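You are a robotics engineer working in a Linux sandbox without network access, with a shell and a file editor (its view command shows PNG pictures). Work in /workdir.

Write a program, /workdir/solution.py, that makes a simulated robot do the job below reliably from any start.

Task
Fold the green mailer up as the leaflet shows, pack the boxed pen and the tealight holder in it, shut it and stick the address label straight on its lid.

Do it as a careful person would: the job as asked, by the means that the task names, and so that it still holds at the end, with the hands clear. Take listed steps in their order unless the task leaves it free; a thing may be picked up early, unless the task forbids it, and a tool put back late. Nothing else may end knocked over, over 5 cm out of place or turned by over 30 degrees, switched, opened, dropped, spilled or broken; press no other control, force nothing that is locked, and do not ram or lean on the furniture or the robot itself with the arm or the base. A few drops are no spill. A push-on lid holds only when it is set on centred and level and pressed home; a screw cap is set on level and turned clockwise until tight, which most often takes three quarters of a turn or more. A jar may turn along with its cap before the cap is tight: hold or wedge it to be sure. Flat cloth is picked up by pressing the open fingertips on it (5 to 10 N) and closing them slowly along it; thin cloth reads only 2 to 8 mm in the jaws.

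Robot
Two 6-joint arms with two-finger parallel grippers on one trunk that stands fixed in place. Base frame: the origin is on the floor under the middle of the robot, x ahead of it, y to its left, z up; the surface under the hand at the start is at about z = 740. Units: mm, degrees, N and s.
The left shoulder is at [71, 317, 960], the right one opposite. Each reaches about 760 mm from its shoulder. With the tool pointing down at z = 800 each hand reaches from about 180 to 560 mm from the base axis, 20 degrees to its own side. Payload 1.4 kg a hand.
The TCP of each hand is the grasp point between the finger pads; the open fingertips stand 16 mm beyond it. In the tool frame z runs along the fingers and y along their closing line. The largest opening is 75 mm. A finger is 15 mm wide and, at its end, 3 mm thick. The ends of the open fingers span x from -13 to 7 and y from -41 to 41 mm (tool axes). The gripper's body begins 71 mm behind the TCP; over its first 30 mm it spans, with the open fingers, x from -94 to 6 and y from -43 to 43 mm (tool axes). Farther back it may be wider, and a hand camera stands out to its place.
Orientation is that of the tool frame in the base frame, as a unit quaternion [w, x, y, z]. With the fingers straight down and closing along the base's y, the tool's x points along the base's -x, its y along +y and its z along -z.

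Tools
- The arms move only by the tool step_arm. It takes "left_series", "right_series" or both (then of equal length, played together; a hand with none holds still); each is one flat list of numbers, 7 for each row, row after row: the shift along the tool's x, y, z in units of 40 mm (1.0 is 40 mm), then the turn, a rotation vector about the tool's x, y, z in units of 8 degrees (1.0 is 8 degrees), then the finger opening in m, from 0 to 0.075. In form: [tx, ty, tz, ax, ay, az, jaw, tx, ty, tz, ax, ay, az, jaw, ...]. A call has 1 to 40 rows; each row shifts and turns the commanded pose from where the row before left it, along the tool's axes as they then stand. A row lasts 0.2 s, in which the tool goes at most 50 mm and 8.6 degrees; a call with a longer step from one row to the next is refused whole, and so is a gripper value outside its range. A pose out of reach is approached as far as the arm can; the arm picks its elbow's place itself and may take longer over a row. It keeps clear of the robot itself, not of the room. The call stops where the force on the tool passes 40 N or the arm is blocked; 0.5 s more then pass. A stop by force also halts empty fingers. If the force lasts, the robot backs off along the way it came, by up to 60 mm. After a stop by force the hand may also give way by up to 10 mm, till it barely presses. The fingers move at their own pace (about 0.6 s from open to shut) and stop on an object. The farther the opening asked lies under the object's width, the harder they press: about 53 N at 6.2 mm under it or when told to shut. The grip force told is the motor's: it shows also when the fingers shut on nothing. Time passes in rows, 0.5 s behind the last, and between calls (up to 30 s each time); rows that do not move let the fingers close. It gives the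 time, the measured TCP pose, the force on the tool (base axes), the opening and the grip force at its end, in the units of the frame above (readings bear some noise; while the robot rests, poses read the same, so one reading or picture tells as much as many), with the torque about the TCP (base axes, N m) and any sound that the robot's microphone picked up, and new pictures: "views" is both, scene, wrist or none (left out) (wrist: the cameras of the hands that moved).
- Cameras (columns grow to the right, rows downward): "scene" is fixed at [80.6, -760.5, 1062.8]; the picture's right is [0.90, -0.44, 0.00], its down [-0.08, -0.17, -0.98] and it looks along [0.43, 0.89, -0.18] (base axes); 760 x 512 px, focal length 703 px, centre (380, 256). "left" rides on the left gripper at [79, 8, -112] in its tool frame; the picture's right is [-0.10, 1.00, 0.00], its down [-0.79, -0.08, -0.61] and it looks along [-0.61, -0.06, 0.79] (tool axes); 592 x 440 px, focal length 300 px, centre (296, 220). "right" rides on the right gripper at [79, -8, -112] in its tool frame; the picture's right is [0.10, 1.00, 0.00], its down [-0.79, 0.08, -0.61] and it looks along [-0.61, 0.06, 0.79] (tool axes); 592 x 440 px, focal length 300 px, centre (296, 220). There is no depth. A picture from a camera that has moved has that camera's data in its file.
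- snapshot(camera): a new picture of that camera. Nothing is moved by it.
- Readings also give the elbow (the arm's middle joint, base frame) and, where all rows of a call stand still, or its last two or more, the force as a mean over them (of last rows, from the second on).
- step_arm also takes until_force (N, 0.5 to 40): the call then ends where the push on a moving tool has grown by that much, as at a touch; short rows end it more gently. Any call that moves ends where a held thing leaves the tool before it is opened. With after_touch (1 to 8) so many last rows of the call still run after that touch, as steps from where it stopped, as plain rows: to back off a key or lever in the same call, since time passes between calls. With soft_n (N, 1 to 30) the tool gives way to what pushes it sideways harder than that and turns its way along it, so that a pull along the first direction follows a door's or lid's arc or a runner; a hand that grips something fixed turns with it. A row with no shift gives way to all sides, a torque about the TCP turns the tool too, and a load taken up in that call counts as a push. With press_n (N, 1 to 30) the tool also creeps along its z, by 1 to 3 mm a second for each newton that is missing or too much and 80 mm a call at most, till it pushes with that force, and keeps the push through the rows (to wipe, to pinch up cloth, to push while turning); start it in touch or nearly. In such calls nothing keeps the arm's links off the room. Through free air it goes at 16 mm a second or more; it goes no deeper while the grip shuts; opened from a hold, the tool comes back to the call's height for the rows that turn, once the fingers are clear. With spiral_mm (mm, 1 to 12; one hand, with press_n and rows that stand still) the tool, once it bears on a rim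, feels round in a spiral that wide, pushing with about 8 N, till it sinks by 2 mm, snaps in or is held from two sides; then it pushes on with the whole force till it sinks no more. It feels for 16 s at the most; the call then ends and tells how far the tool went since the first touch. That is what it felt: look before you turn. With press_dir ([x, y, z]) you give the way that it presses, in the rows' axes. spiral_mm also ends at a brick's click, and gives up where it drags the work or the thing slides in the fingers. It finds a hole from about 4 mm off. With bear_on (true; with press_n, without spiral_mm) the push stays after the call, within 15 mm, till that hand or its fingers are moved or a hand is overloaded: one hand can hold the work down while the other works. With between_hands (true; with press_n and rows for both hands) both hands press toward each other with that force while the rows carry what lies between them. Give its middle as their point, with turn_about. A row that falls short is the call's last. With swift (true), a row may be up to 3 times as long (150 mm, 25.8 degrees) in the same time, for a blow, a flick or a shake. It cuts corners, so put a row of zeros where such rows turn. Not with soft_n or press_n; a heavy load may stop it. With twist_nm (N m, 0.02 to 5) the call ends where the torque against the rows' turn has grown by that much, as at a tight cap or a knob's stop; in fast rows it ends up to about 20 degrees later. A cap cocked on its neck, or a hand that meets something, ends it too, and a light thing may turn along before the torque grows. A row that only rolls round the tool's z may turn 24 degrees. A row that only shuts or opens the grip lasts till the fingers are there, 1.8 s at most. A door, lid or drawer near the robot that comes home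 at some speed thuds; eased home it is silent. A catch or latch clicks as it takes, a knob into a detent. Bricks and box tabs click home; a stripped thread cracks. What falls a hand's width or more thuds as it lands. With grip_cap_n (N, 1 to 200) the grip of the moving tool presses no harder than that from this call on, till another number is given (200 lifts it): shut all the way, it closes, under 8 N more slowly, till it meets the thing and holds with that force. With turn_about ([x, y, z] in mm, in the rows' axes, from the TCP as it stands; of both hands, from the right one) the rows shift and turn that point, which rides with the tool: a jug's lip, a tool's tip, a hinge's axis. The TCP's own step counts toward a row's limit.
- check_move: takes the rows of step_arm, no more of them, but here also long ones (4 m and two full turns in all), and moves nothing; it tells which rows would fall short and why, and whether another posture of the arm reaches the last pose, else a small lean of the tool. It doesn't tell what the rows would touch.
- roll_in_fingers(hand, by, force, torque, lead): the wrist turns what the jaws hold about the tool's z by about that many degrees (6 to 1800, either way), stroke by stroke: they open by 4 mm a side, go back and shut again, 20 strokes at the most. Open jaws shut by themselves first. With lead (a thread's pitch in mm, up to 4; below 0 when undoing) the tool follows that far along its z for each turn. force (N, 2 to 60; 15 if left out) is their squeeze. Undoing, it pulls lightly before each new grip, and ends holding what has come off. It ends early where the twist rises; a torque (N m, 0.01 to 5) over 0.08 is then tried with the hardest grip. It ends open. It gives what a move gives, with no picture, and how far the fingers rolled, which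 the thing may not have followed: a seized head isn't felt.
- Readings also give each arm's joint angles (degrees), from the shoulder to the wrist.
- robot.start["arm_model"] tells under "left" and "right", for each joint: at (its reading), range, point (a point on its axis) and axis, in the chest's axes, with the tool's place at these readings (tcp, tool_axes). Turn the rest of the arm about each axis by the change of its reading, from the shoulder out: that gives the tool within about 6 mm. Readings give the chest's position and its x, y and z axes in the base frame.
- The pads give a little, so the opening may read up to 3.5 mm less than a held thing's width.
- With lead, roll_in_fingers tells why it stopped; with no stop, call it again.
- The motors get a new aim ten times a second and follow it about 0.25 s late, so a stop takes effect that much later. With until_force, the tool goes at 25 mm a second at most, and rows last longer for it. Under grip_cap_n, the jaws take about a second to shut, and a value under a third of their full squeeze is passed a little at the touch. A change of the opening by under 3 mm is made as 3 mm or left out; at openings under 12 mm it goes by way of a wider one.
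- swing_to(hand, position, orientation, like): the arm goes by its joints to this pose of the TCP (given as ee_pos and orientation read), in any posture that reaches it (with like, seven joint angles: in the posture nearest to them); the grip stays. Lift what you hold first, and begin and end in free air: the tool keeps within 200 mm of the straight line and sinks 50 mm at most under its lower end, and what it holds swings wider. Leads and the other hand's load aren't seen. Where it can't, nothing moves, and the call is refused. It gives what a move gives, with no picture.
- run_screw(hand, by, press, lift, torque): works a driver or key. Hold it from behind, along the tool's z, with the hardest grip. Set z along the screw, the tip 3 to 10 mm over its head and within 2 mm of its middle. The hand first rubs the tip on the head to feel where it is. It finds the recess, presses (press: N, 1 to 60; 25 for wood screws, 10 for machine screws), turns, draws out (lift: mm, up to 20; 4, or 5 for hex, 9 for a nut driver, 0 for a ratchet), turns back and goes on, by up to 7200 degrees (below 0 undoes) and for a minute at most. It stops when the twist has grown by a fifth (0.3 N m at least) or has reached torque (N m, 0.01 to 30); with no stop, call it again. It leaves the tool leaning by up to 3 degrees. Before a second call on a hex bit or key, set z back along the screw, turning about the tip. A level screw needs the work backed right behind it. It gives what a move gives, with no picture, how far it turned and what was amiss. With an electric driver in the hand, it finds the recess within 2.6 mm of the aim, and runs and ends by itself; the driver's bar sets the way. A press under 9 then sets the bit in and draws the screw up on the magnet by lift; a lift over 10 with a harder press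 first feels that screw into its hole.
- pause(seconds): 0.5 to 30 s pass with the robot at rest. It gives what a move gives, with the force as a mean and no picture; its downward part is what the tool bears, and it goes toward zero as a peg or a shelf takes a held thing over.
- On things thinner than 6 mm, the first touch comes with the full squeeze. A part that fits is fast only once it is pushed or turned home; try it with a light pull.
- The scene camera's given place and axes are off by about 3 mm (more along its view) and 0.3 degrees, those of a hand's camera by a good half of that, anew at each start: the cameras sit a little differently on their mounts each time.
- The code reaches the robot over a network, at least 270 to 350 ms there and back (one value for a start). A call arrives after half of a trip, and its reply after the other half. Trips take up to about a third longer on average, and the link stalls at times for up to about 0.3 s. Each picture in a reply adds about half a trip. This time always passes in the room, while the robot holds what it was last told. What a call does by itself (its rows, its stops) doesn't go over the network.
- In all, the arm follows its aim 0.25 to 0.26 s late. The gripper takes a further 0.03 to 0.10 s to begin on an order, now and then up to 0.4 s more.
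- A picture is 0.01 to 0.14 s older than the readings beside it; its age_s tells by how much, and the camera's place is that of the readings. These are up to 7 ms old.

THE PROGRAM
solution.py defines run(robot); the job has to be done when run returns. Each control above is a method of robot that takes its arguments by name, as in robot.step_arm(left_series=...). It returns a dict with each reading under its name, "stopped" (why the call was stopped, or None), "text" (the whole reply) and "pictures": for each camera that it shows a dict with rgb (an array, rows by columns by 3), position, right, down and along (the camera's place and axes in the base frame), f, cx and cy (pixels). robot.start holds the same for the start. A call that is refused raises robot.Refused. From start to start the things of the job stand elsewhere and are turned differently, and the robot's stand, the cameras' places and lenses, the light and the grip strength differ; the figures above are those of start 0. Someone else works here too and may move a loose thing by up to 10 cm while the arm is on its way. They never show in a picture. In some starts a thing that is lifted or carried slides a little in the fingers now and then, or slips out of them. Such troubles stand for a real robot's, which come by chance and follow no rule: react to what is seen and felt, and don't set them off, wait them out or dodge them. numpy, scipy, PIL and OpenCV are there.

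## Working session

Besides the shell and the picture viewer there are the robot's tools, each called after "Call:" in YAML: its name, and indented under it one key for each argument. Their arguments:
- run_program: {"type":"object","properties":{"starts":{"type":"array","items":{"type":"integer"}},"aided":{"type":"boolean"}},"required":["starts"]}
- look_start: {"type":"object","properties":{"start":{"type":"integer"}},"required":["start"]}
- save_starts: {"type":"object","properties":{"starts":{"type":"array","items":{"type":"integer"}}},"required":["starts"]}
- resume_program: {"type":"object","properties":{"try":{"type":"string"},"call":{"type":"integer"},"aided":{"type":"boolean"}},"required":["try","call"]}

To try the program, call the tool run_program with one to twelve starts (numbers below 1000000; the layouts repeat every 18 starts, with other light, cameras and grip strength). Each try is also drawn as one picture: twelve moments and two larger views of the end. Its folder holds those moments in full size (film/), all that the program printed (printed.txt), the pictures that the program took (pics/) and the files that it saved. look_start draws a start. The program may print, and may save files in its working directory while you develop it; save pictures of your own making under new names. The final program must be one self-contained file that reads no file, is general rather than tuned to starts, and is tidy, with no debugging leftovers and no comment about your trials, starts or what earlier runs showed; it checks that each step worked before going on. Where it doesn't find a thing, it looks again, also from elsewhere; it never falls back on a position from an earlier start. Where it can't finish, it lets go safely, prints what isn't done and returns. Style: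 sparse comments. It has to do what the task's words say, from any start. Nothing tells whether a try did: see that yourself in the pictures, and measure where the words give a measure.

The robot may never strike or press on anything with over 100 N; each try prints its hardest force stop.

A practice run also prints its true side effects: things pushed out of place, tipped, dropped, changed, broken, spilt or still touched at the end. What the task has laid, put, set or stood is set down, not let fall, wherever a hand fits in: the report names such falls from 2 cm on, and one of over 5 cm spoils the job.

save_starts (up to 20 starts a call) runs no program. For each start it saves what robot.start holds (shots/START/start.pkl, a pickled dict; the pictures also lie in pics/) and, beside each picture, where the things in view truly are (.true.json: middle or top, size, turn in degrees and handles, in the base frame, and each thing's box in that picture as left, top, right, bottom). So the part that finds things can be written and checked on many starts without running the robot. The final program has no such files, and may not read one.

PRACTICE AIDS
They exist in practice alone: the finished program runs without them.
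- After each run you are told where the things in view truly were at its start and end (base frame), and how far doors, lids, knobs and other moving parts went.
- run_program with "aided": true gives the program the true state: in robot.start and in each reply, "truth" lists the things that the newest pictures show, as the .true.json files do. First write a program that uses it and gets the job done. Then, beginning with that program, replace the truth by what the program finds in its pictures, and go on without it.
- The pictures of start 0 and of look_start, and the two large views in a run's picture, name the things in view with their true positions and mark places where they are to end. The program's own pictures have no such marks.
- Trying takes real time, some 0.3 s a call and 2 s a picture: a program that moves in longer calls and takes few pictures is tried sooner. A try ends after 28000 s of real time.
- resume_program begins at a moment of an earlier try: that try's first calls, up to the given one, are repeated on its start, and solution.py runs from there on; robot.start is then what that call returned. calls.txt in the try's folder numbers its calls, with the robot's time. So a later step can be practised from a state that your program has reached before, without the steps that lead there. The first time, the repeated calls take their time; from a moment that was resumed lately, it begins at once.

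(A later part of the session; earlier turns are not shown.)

View /workdir/tmp/sheet0.png

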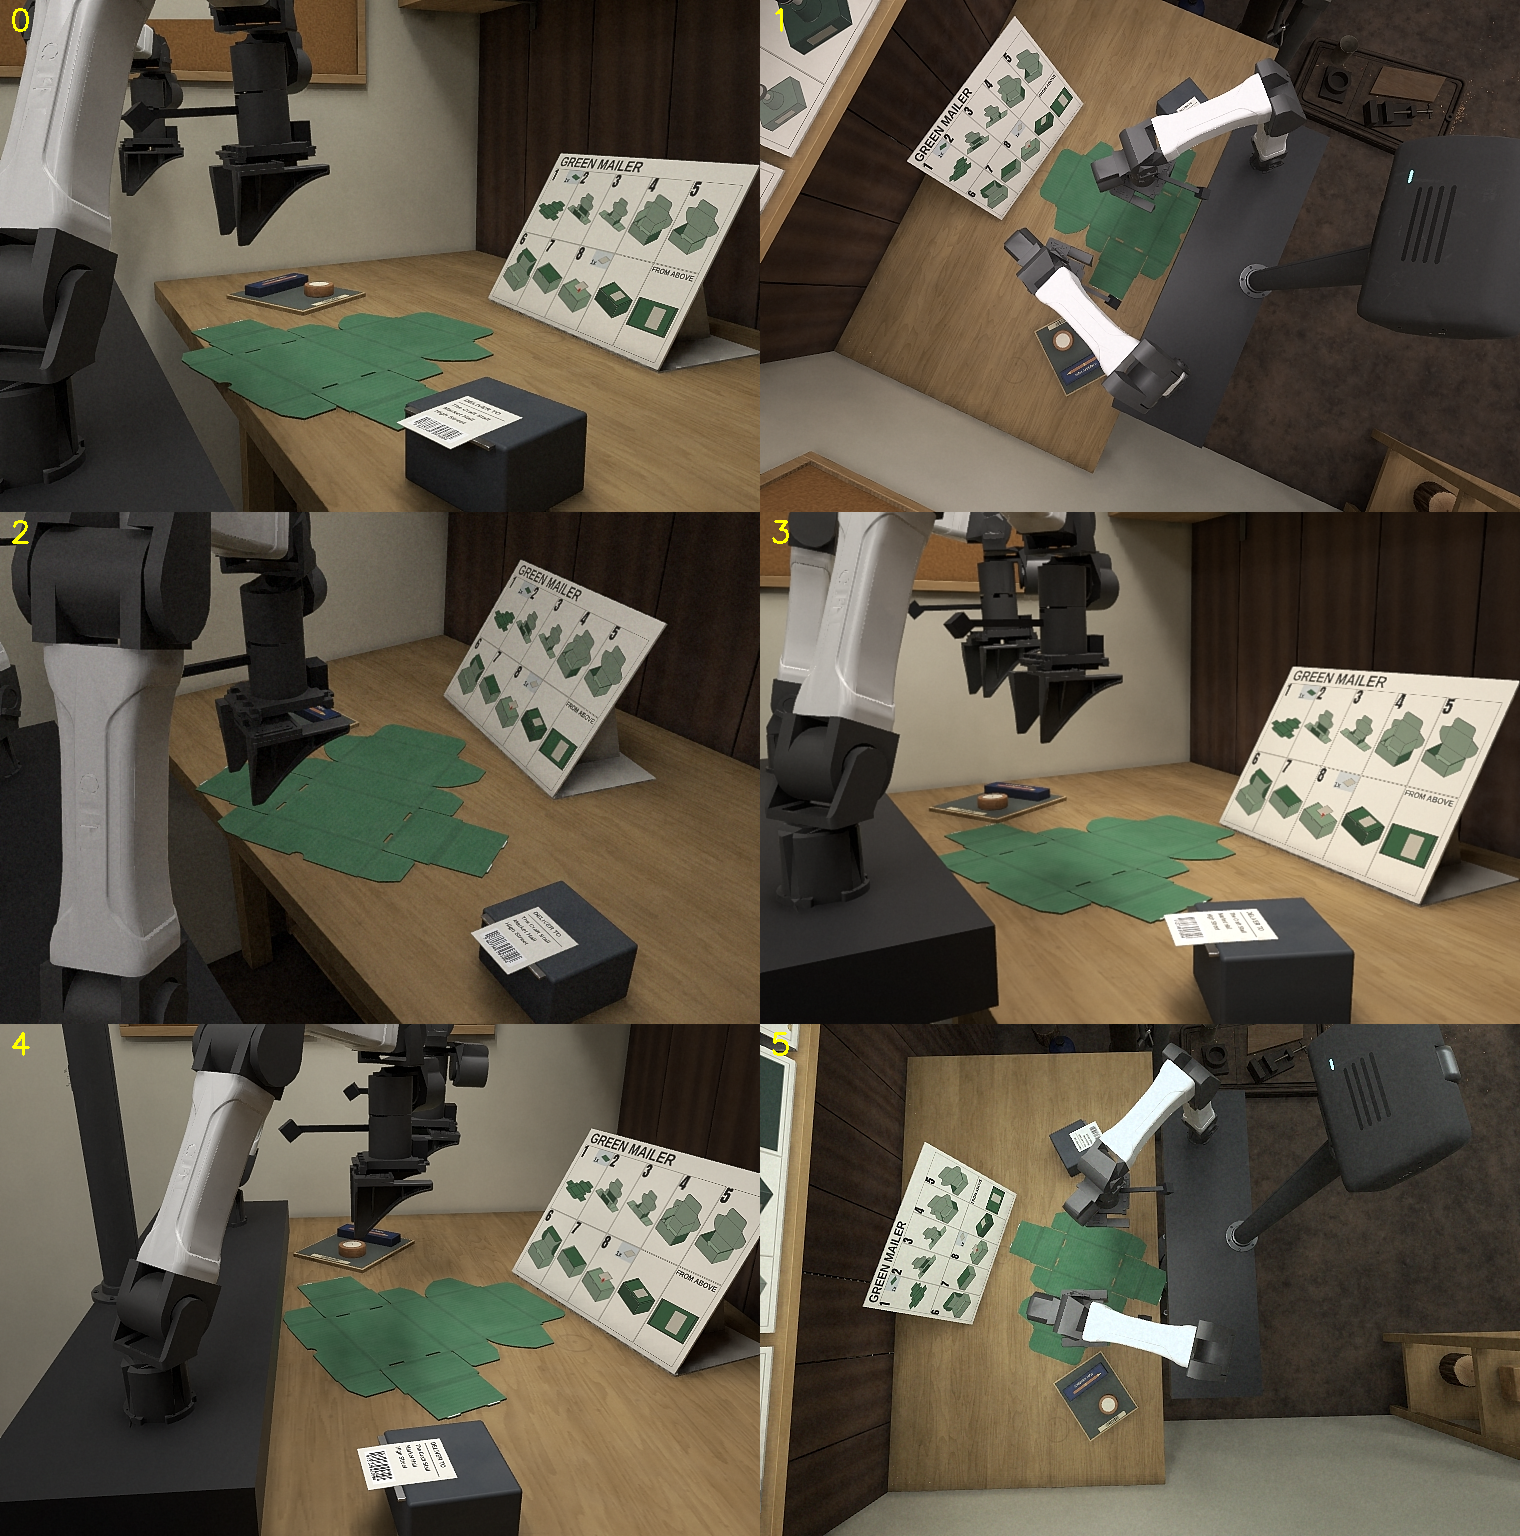

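View /workdir/tmp/sheet1.png

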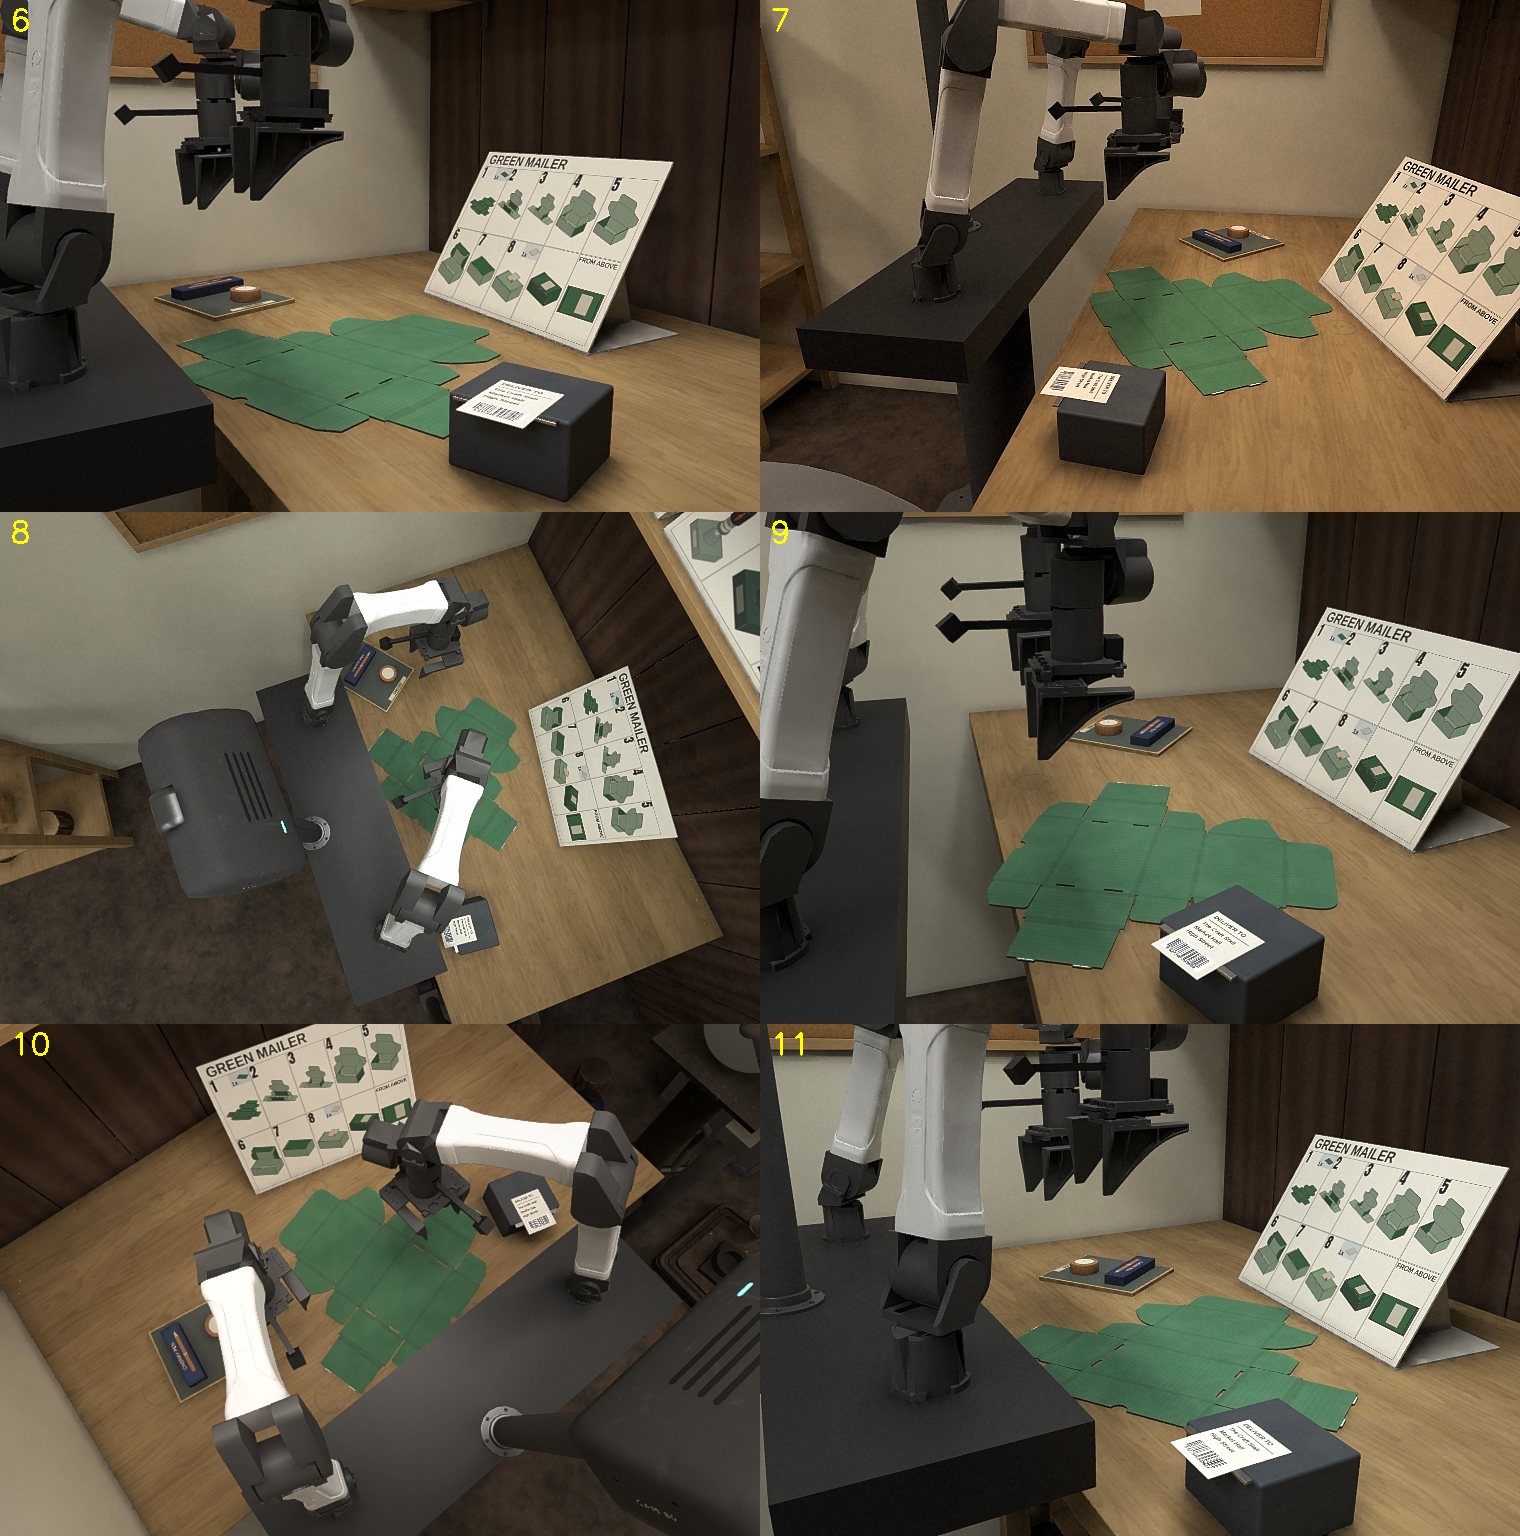

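View /workdir/tmp/sheet2.png

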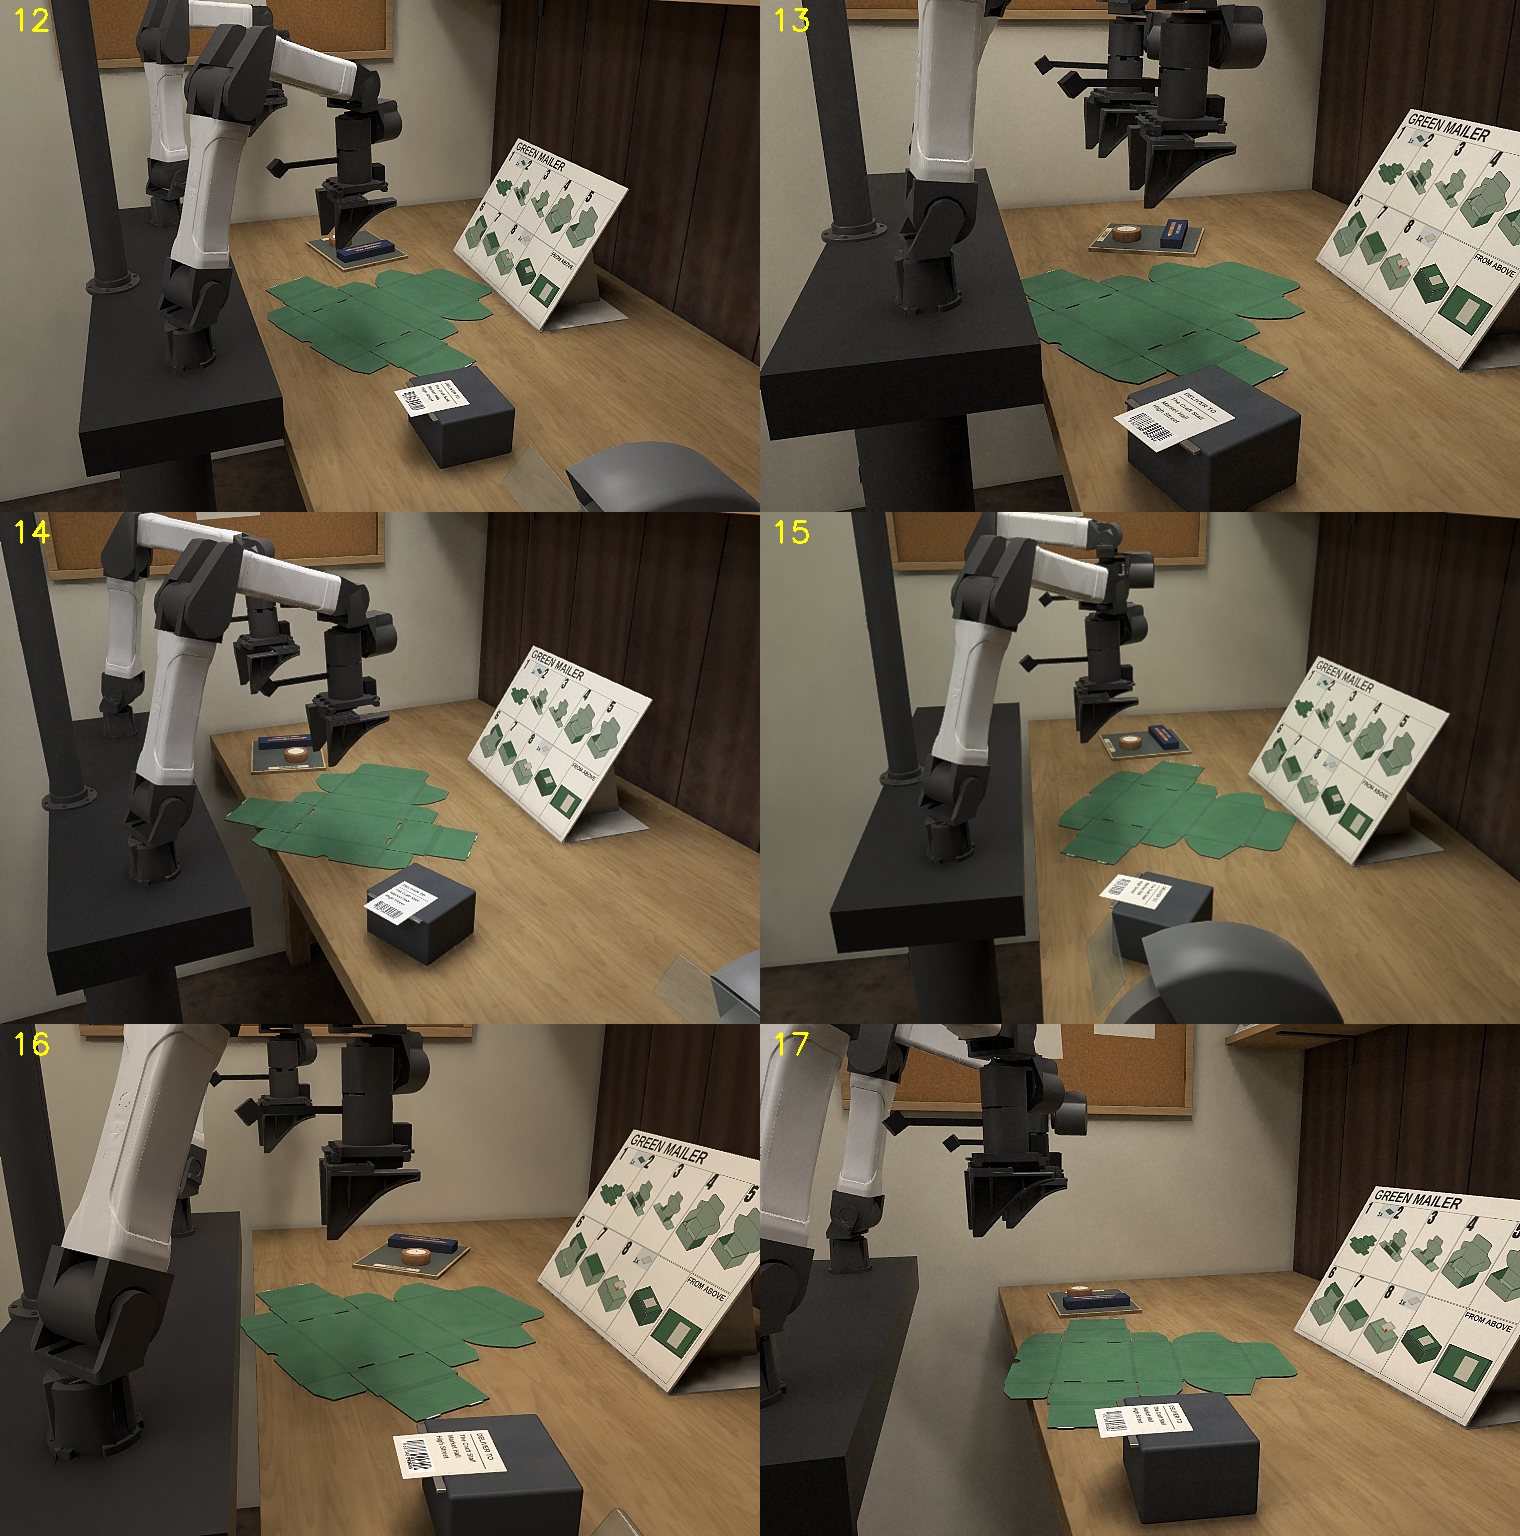

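```bash
cd /workdir; cat > tmp/leaf.py <<'E'
import pickle,numpy as np,cv2
from PIL import Image
def get(s,q):
    d=pickle.load(open(f'shots/{s}/start.pkl','rb'))
    im=d['pictures']['scene']['rgb']
    W,H=1500,950
    M=cv2.getPerspectiveTransform(np.float32(q),np.float32([[0,0],[W,0],[W,H],[0,H]]))
    return cv2.warpPerspective(im,M,(W,H),flags=cv2.INTER_LANCZOS4)
Image.fromarray(get(3,[[532,154],[761,167],[662,391],[459,313]])).save('tmp/leaf.png')
E
python3 tmp/leaf.py; python3 - <<'E'
import json
for s in (0,1,5,8):
    T={}
    for c in ('scene','left','right'):
        for t in json.load(open(f'/workdir/shots/{s}/pics/000_{c}.true.json'))['things']: T[t['name']]=t
    print(s,list(T))
E
```

```text
0 ['green mailer', 'boxed pen', 'green mailer inside', 'tealight holder', 'address label', 'green mailer right front ear', 'green mailer front wall', 'green mailer right outer wall', 'green mailer right wall top', 'green mailer right inner wall', 'green mailer left front ear', 'green mailer right back ear', 'green mailer back wall', 'green mailer left outer wall', 'green mailer left wall top', 'label feeder']
1 ['green mailer', 'boxed pen', 'green mailer inside', 'tealight holder', 'address label', 'green mailer left inner wall', 'green mailer left wall top', 'green mailer left outer wall', 'green mailer front wall', 'green mailer left back ear', 'green mailer right outer wall', 'green mailer right front ear', 'green mailer back wall', 'green mailer right wall top', 'green mailer left front ear', 'green mailer right back ear']
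5 ['green mailer', 'boxed pen', 'green mailer inside', 'tealight holder', 'address label', 'green mailer left back ear', 'green mailer left lid wing', 'green mailer left front ear', 'green mailer front wall', 'green mailer back wall', 'green mailer left outer wall', 'green mailer lid', 'green mailer left wall top', 'green mailer left inner wall', 'green mailer tuck flap', 'green mailer right front ear']
8 ['green mailer', 'boxed pen', 'green mailer inside', 'tealight holder', 'address label', 'green mailer front wall', 'green mailer left front ear', 'order board', 'green mailer left outer wall', 'green mailer left lid wing', 'green mailer right front ear', 'green mailer back wall', 'green mailer left back ear', 'green mailer right outer wall', 'green mailer left wall top', 'green mailer left inner wall']
```

View /workdir/tmp/leaf.png

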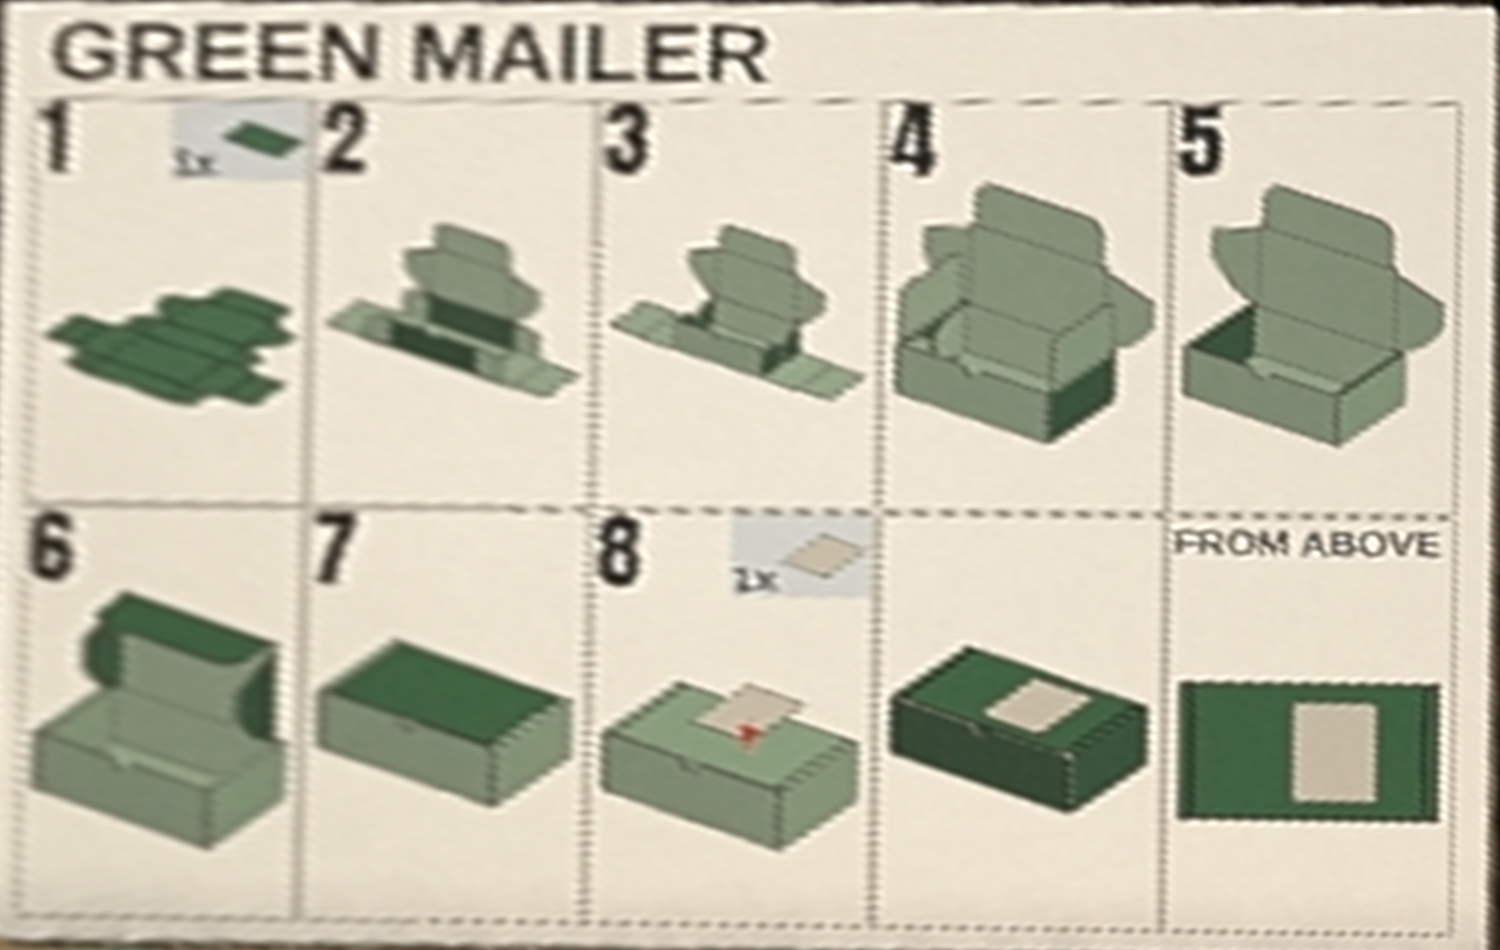

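```bash
cd /workdir; python3 - <<'E'
import json,numpy as np,collections
A=collections.defaultdict(lambda:collections.defaultdict(list))
for s in range(18):
    T={}
    for c in ('scene','left','right'):
        for t in json.load(open(f'/workdir/shots/{s}/pics/000_{c}.true.json'))['things']: T[t['name']]=t
    m=T['green mailer'];c=np.array(m['centre']);a=np.radians(m['yaw'])
    R=np.array([[np.cos(a),np.sin(a),0],[-np.sin(a),np.cos(a),0],[0,0,1]])
    for n,t in T.items():
        if 'moves' in t:
            A[n]['centre'].append(R@(np.array(t['centre'])-c))
            A[n]['pivot'].append(R@(np.array(t['pivot'])-c))
            A[n]['axis'].append(R@np.array(t['axis']))
            A[n]['so'].append(t['shut_open'])
            for h in t.get('handles',[]): A[n]['handle'].append(R@(np.array(h)-c))
    A['inside']['top'].append(R@(np.array(T['green mailer inside']['top'])-c))
for n,d in A.items():
    print(n,{k:np.round(np.mean(v,0),1).tolist() for k,v in d.items()},len(list(d.values())[0]))
E
```

```text
green mailer right front ear {'centre': [121.4, -92.2, 0.0], 'pivot': [95.0, -94.4, 0.0], 'axis': [-0.0, -1.0, 0.0], 'so': [90.0, 0.0], 'handle': [142.0, -88.4, 0.0]} 18
green mailer front wall {'centre': [0.2, -93.4, 0.0], 'pivot': [0.1, -59.0, 0.0], 'axis': [-1.0, 0.0, 0.0], 'so': [90.0, 0.0]} 18
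green mailer right outer wall {'centre': [133.2, -0.0, 0.0], 'pivot': [98.6, 0.0, 0.0], 'axis': [-0.0, -1.0, 0.0], 'so': [90.0, 0.0]} 17
green mailer right wall top {'centre': [171.1, -0.0, 0.0], 'pivot': [167.6, -0.2, 0.0], 'axis': [-0.0, -1.0, 0.0], 'so': [90.0, 0.0]} 14
green mailer right inner wall {'centre': [208.3, -0.3, 0.0], 'pivot': [174.4, 0.0, 0.0], 'axis': [-0.0, -1.0, 0.0], 'so': [90.0, 0.0], 'handle': [234.4, -0.3, 0.0]} 10
green mailer left front ear {'centre': [-121.2, -92.0, 0.0], 'pivot': [-94.8, -94.3, 0.0], 'axis': [0.0, 1.0, 0.0], 'so': [90.0, 0.0], 'handle': [-141.7, -88.1, 0.0]} 16
green mailer right back ear {'centre': [121.4, 92.1, 0.0], 'pivot': [95.0, 93.9, 0.0], 'axis': [-0.0, -1.0, 0.0], 'so': [90.0, 0.0], 'handle': [142.0, 88.0, 0.0]} 9
green mailer back wall {'centre': [0.4, 93.7, 0.0], 'pivot': [0.3, 58.8, 0.0], 'axis': [1.0, -0.0, 0.0], 'so': [90.0, 0.0]} 14
green mailer left outer wall {'centre': [-132.8, -0.0, 0.0], 'pivot': [-98.1, -0.1, 0.0], 'axis': [0.0, 1.0, 0.0], 'so': [90.0, 0.0]} 17
green mailer left wall top {'centre': [-170.6, -0.1, 0.0], 'pivot': [-167.1, -0.1, 0.0], 'axis': [0.0, 1.0, 0.0], 'so': [90.0, 0.0]} 17
inside {'top': [0.3, 3.9, 2.0]} 18
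green mailer left inner wall {'centre': [-208.0, 0.1, 0.0], 'pivot': [-173.7, 0.1, 0.0], 'axis': [0.0, 1.0, 0.0], 'so': [90.0, 0.0], 'handle': [-234.2, 0.1, 0.0]} 14
green mailer left back ear {'centre': [-120.9, 92.2, 0.0], 'pivot': [-94.5, 94.2, 0.0], 'axis': [0.0, 1.0, 0.0], 'so': [90.0, 0.0], 'handle': [-141.7, 88.3, 0.0]} 13
green mailer left lid wing {'centre': [-112.2, 185.7, 0.0], 'pivot': [-86.6, 183.8, 0.0], 'axis': [-0.0, 1.0, 0.0], 'so': [90.0, 0.0], 'handle': [-138.4, 197.4, 0.0]} 9
green mailer lid {'centre': [0.9, 184.6, 0.0], 'pivot': [1.2, 127.9, 0.0], 'axis': [1.0, -0.0, 0.0], 'so': [90.0, 0.0]} 1
green mailer tuck flap {'centre': [1.0, 273.5, 0.0], 'pivot': [1.2, 242.5, 0.0], 'axis': [1.0, -0.0, 0.0], 'so': [90.0, 0.0], 'handle': [1.9, 296.4, 0.0]} 1
green mailer right lid wing {'centre': [112.7, 185.9, 0.0], 'pivot': [87.1, 183.6, 0.0], 'axis': [-0.0, -1.0, 0.0], 'so': [90.0, 0.0], 'handle': [139.2, 197.0, 0.0]} 2
```

```bash
cd /workdir; cat > tmp/ortho.py <<'E'
import pickle,json,numpy as np,cv2,sys
from PIL import Image
def truth(s):
    T={}
    for c in ('scene','left','right'):
        for t in json.load(open(f'/workdir/shots/{s}/pics/000_{c}.true.json'))['things']: T[t['name']]=t
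    return T
out=[]
for s,cam in ((9,'scene'),(4,'scene'),(7,'scene'),(14,'scene')):
    d=pickle.load(open(f'shots/{s}/start.pkl','rb'));p=d['pictures'][cam]
    m=truth(s)['green mailer'];c=np.array(m['centre']);a=np.radians(m['yaw'])
    k=1.4
    u,v=np.meshgrid(np.arange(-270,270,1/k),np.arange(350,-160,-1/k))
    P=np.stack([c[0]+u*np.cos(a)-v*np.sin(a),c[1]+u*np.sin(a)+v*np.cos(a),u*0+743],-1)-p['position']
    z=P@p['along']
    im=cv2.remap(p['rgb'],np.float32(p['cx']-.5+p['f']*(P@p['right'])/z),np.float32(p['cy']-.5+p['f']*(P@p['down'])/z),cv2.INTER_CUBIC)
    out.append(im)
Image.fromarray(np.vstack([np.hstack(out[:2]),np.hstack(out[2:])])).save('tmp/o.png')
E
python3 tmp/ortho.py
```

```text
(no output)
```

View /workdir/tmp/o.png

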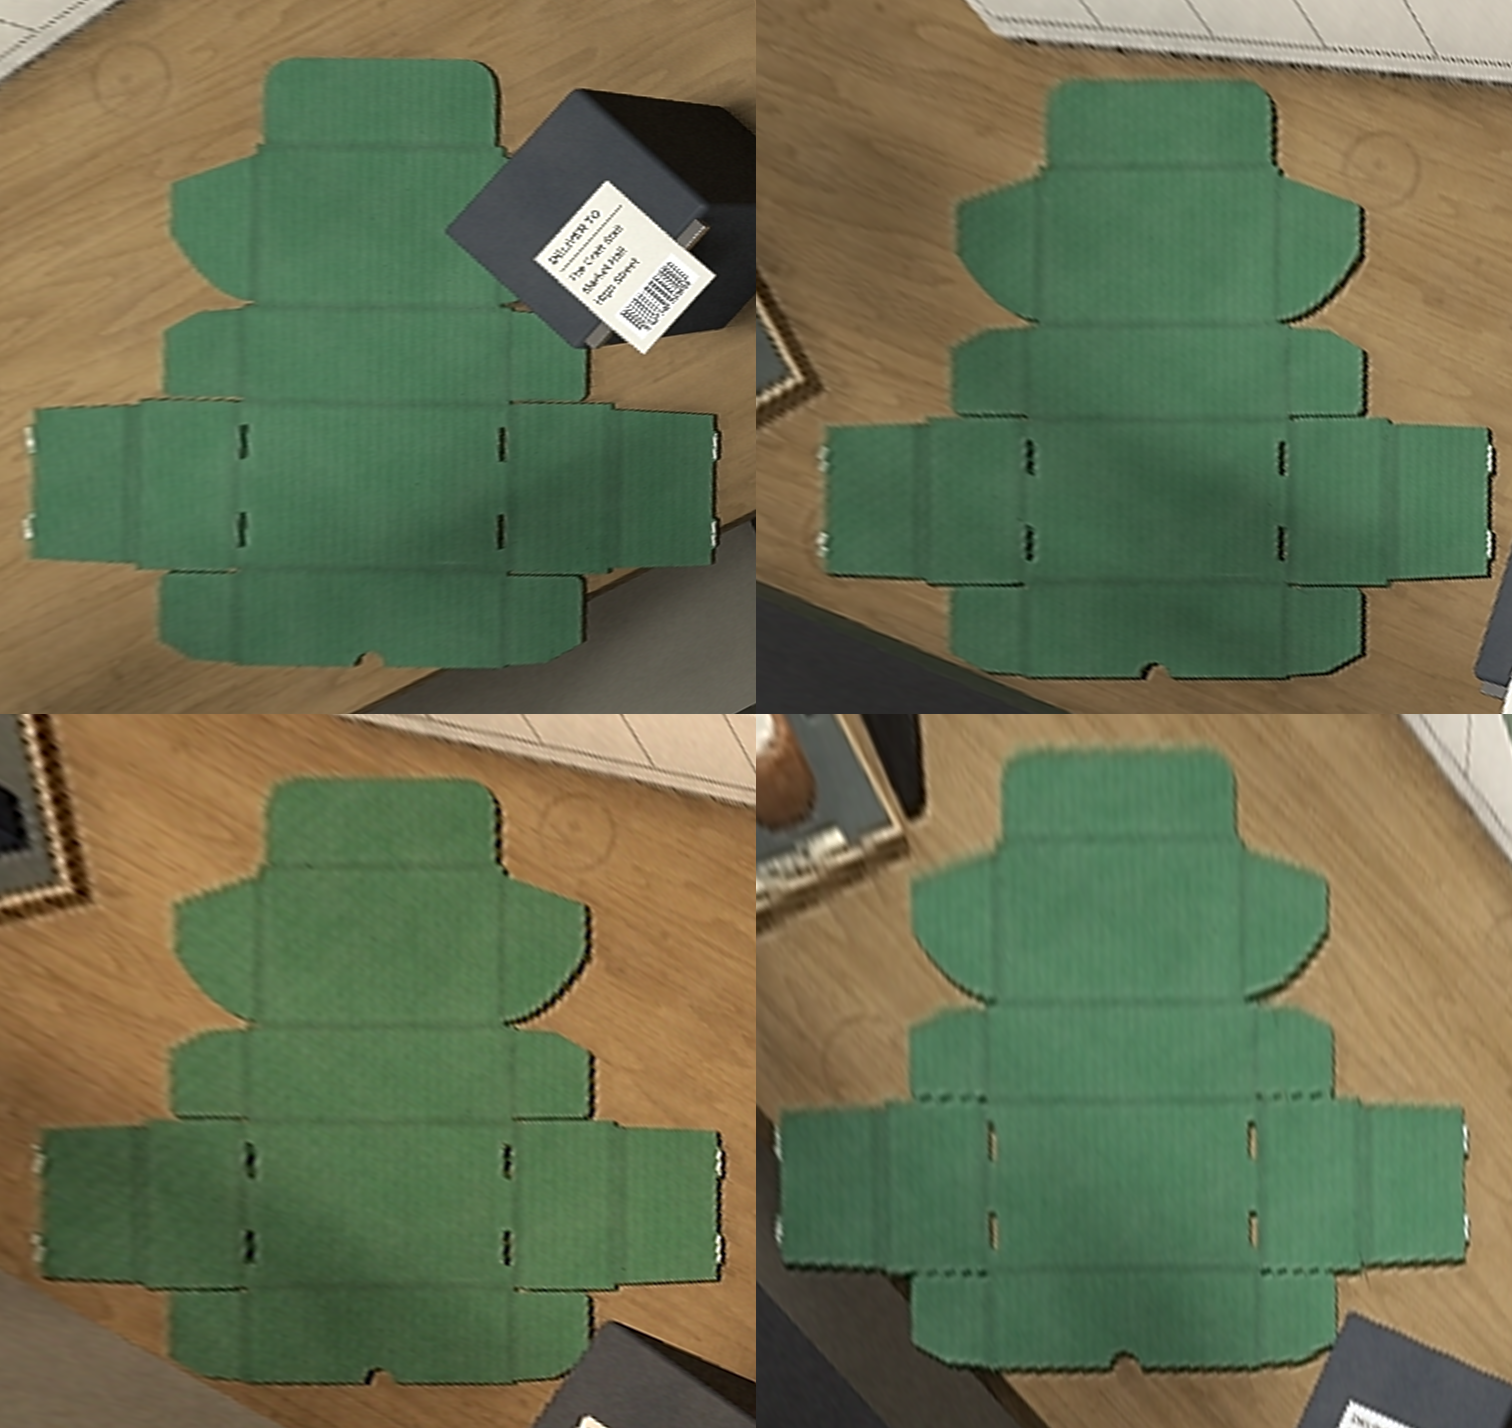

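```bash
cd /workdir; cat > solution.py <<'E'
import numpy as np, time, os, pickle
from scipy.spatial.transform import Rotation as Rot
def quat2R(q): return Rot.from_quat([q[1],q[2],q[3],q[0]]).as_matrix()
def rows_to(p0,R0,p1,R1,jaw,mm=30,deg=7):
    rv=Rot.from_matrix(R0.T@R1).as_rotvec()
    n=int(max(1,np.ceil(np.linalg.norm(p1-p0)/mm),np.ceil(np.degrees(np.linalg.norm(rv))/deg)))
    out=[];R=R0
    for i in range(n):
        out+=list(R.T@(p1-p0)/n/40)+list(np.degrees(rv)/n/8)+[jaw]
        R=R@Rot.from_rotvec(rv/n).as_matrix()
    return out
def run(robot):
    print(os.getcwd(),os.listdir('.'))
    print([a for a in dir(robot) if not a.startswith('_')])
    s=robot.start
    print([t['name'] for t in s['truth']] if isinstance(s['truth'],list) else s['truth'])
    cmd={h:(np.array(s[h+'_ee_pos']),quat2R(s[h+'_orientation'])) for h in('left','right')}
    def go(h,p,R,jaw=.075,**k):
        t=time.time()
        r=robot.step_arm(**{h+'_series':rows_to(*cmd[h],np.array(p,float),R,jaw)},**k)
        cmd[h]=(np.array(p,float),R)
        print(h,p,'err',np.round(np.array(r[h+'_ee_pos'])-p,1),np.round(np.degrees(Rot.from_matrix(quat2R(r[h+'_orientation'])@R.T).as_rotvec()),1),'F',r[h+'_wrist_force'],'t',r['t'],'real',round(time.time()-t,2),r['stopped'])
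        return r
    D=np.diag([-1.,1,-1])
    Z=lambda a:Rot.from_euler('z',a,degrees=True).as_matrix()
    Y=lambda a:Rot.from_euler('y',a,degrees=True).as_matrix()
    X=lambda a:Rot.from_euler('x',a,degrees=True).as_matrix()
    r=go('right',[350,-10,950],D,views='both');print(r['text']);print(r.keys());print(r['truth'])
    for i in range(3): go('right',[350,-10,950],D)
    for x in (351,352,354,358,366,358,354,352,350): go('right',[x,-10,950],D)
    for z in (948,946,942,934,942,946,950): go('right',[350,-10,z],D)
    for y in (-8,-6,-2,6,-2,-6,-10): go('right',[350,y,950],D)
    r=go('right',[400,60,860],Z(15)@D,views='wrist')
    print([t['name'] for t in r['truth']])
    r=go('right',[400,60,860],Z(15)@D,jaw=0,views='wrist')
    r=go('right',[560,0,950],Z(15)@Y(-45)@D,views='wrist')
    print(robot.check_move(right_series=[0,0,8,0,0,0,.075]))
    go('right',[350,-40,950],D)
    go('left',[350,110,1000],Z(-90)@Y(-45)@D,views='both')
    go('right',[350,-40,950],Z(45)@D,views='both')
    go('right',[350,-40,950],Z(90)@D,views='both')
    print(robot.snapshot(camera='left').keys())
    go('right',[350,-40,950],Z(90)@D,jaw=0,views='both')
    robot.snapshot(camera='left')
    go('right',[350,-40,950],D,jaw=0)
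    robot.snapshot(camera='left')
E
```

```text
(no output)
```

Call:
run_program:
  starts: [0]
  aided: true

```text
start 0: the program ran to its end; ended at 55 s after 40 calls; force stops 0; side effects: none; picture: runs/003_start0/film.png
truly, at the start (base frame, mm): green mailer middle [391.0, 113.0, 741.0], turned -75.0 degrees; boxed pen middle [478.0, 519.0, 758.0], turned 28.0 degrees; green mailer inside top [395.0, 114.0, 743.0], turned -75.0 degrees; tealight holder middle [536.0, 447.0, 759.0], turned 26.0 degrees; address label middle [386.0, -282.0, 815.0], turned -76.0 degrees; green mailer right front ear middle [334.0, -28.0, 741.0], turned to -0.0 degrees (shut 90.0, open 0.0); green mailer front wall middle [301.0, 88.0, 741.0], turned to -0.0 degrees (shut 90.0, open 0.0); green mailer right outer wall middle [426.0, -16.0, 741.0], turned to -0.0 degrees (shut 90.0, open 0.0); green mailer right wall top middle [436.0, -52.0, 741.0], turned to 0.0 degrees (shut 90.0, open 0.0); green mailer right inner wall middle [446.0, -88.0, 741.0], turned to 0.0 degrees (shut 90.0, open 0.0); green mailer left front ear middle [270.0, 206.0, 741.0], turned to -0.0 degrees (shut 90.0, open 0.0); green mailer right back ear middle [512.0, 20.0, 741.0], turned to 0.0 degrees (shut 90.0, open 0.0); green mailer back wall middle [482.0, 137.0, 741.0], turned to -0.0 degrees (shut 90.0, open 0.0); green mailer left outer wall middle [356.0, 241.0, 741.0], turned to -0.0 degrees (shut 90.0, open 0.0); green mailer left wall top middle [346.0, 278.0, 741.0], turned to 0.0 degrees (shut 90.0, open 0.0); label feeder middle [425.0, -272.0, 777.0], turned -76.0 degrees
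truly, at the end (base frame, mm): green mailer middle [391.0, 113.0, 741.0], turned -75.0 degrees; boxed pen middle [478.0, 519.0, 758.0], turned 28.0 degrees; green mailer inside top [395.0, 114.0, 743.0], turned -75.0 degrees; tealight holder middle [536.0, 447.0, 759.0], turned 26.0 degrees; address label middle [386.0, -282.0, 815.0], turned -76.0 degrees; green mailer right front ear middle [334.0, -28.0, 741.0], turned to -0.0 degrees (shut 90.0, open 0.0); green mailer right outer wall middle [426.0, -16.0, 741.0], turned to -0.0 degrees (shut 90.0, open 0.0); green mailer right wall top middle [436.0, -52.0, 741.0], turned to 0.0 degrees (shut 90.0, open 0.0); green mailer front wall middle [301.0, 88.0, 741.0], turned to -0.0 degrees (shut 90.0, open 0.0); green mailer right inner wall middle [446.0, -88.0, 741.0], turned to 0.0 degrees (shut 90.0, open 0.0); green mailer left front ear middle [270.0, 206.0, 741.0], turned to -0.0 degrees (shut 90.0, open 0.0); green mailer left outer wall middle [356.0, 241.0, 741.0], turned to -0.0 degrees (shut 90.0, open 0.0); green mailer back wall middle [482.0, 137.0, 741.0], turned to -0.0 degrees (shut 90.0, open 0.0); green mailer right back ear middle [512.0, 20.0, 741.0], turned to 0.0 degrees (shut 90.0, open 0.0); green mailer left wall top middle [346.0, 278.0, 741.0], turned to 0.0 degrees (shut 90.0, open 0.0); green mailer left back ear middle [448.0, 254.0, 741.0], turned to 0.0 degrees (shut 90.0, open 0.0)
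truly, parts that move: green mailer right front ear turns from 90 (shut) to 0 (open) degrees: -0 at the start, -0 to -0 on the way, -0 at the end; green mailer front wall turns from 90 (shut) to 0 (open) degrees: -0 at the start, -0 to -0 on the way, -0 at the end; green mailer right outer wall turns from 90 (shut) to 0 (open) degrees: -0 at the start, -0 to -0 on the way, -0 at the end; green mailer right wall top turns from 90 (shut) to 0 (open) degrees: 0 at the start, 0 to 0 on the way, 0 at the end; green mailer right inner wall turns from 90 (shut) to 0 (open) degrees: 0 at the start, 0 to 0 on the way, 0 at the end; green mailer left front ear turns from 90 (shut) to 0 (open) degrees: -0 at the start, -0 to -0 on the way, -0 at the end; green mailer right back ear turns from 90 (shut) to 0 (open) degrees: 0 at the start, 0 to 0 on the way, 0 at the end; green mailer back wall turns from 90 (shut) to 0 (open) degrees: -0 at the start, -0 to -0 on the way, -0 at the end
, 741.0], 'now': 0.0, 'shut_open': [90.0, 0.0]}, {'name': 'green mailer right wall top', 'centre': [436.0, -52.0, 741.0], 'moves': 'turns', 'axis': [-0.97, -0.26, 0.0], 'pivot': [435.0, -49.0, 741.0], 'now': 0.0, 'shut_open': [90.0, 0.0]}, {'name': 'green mailer right outer wall', 'centre': [426.0, -16.0, 741.0], 'moves': 'turns', 'axis': [-0.97, -0.26, 0.0], 'pivot': [417.0, 18.0, 741.0], 'now': -0.0, 'shut_open': [90.0, 0.0]}, {'name': 'green mailer right inner wall', 'centre': [446.0, -88.0, 741.0], 'handles': [[453.0, -113.0, 741.0]], 'moves': 'turns', 'axis': [-0.97, -0.26, 0.0], 'pivot': [437.0, -55.0, 741.0], 'now': 0.0, 'shut_open': [90.0, 0.0]}, {'name': 'green mailer back wall', 'centre': [482.0, 137.0, 741.0], 'moves': 'turns', 'axis': [0.26, -0.97, 0.0], 'pivot': [448.0, 128.0, 741.0], 'now':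 -0.0, 'shut_open': [90.0, 0.0]}, {'name': 'green mailer lid', 'centre': [570.0, 161.0, 741.0], 'moves': 'turns', 'axis': [0.26, -0.97, 0.0], 'pivot': [515.0, 146.0, 741.0], 'now': -0.0, 'shut_open': [90.0, 0.0]}, {'name': 'green mailer right front ear', 'centre': [334.0, -28.0, 741.0], 'handles': [[343.0, -47.0, 741.0]], 'moves': 'turns', 'axis': [-0.97, -0.26, 0.0], 'pivot': [325.0, -3.0, 741.0], 'now': -0.0, 'shut_open': [90.0, 0.0]}, {'name': 'label feeder', 'centre': [425.0, -272.0, 777.0], 'size': [120.0, 118.0, 75.0], 'yaw': -76.0, 'tilt': 0, 'foot_top_z': [740.0, 815.0]}, {'name': 'green mailer tuck flap', 'centre': [655.0, 184.0, 741.0], 'handles': [[678.0, 190.0, 741.0]], 'moves': 'turns', 'axis': [0.26, -0.97, 0.0], 'pivot': [625.0, 176.0, 741.0], 'now': -0.0, 'shut_open': [90.0, 0.0]}, {'name': 'green mailer front wall', 'centre': [301.0, 88.0, 741.0], 'moves': 'turns', 'axis': [-0.26, 0.97, 0.0], 'pivot': [334.0, 97.0, 741.0], 'now': -0.0, 'shut_open': [90.0, 0.0]}], 'pictures': {}}
right [350, -40, 950] err [-19.1 -15.6  21.7] [ 0.  -0.3 -4.1] F [7.5, 5.2, 2.5] t 37.8 real 1.46 None
left [350, 110, 1000] err [-0.2  0.2 -0.3] [0.2 0.3 0.4] F [-3.8, 0.2, 0.5] t 42.4 real 5.16 None
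right [350, -40, 950] err [-21.6 -16.3  24. ] [ 0.  -0.4 -4.5] F [1.2, -0.4, 0.4] t 44.9 real 2.69 None
right [350, -40, 950] err [-20.5 -15.7  21.9] [-0.1 -0.1 -4.8] F [3.8, 2.9, 2.4] t 47.5 real 2.56 None
dict_keys(['stopped', 'text', 'taken', 'truth', 'pictures'])
right [350, -40, 950] err [-20.5 -15.5  22.6] [ 0.1 -0.2 -4.5] F [4.5, 4.8, 3.7] t 49.9 real 1.76 None
right [350, -40, 950] err [-21.5 -15.   22. ] [-0.1  0.1 -3.8] F [5.9, 5.0, 2.9] t 54.2 real 2.1 None
```

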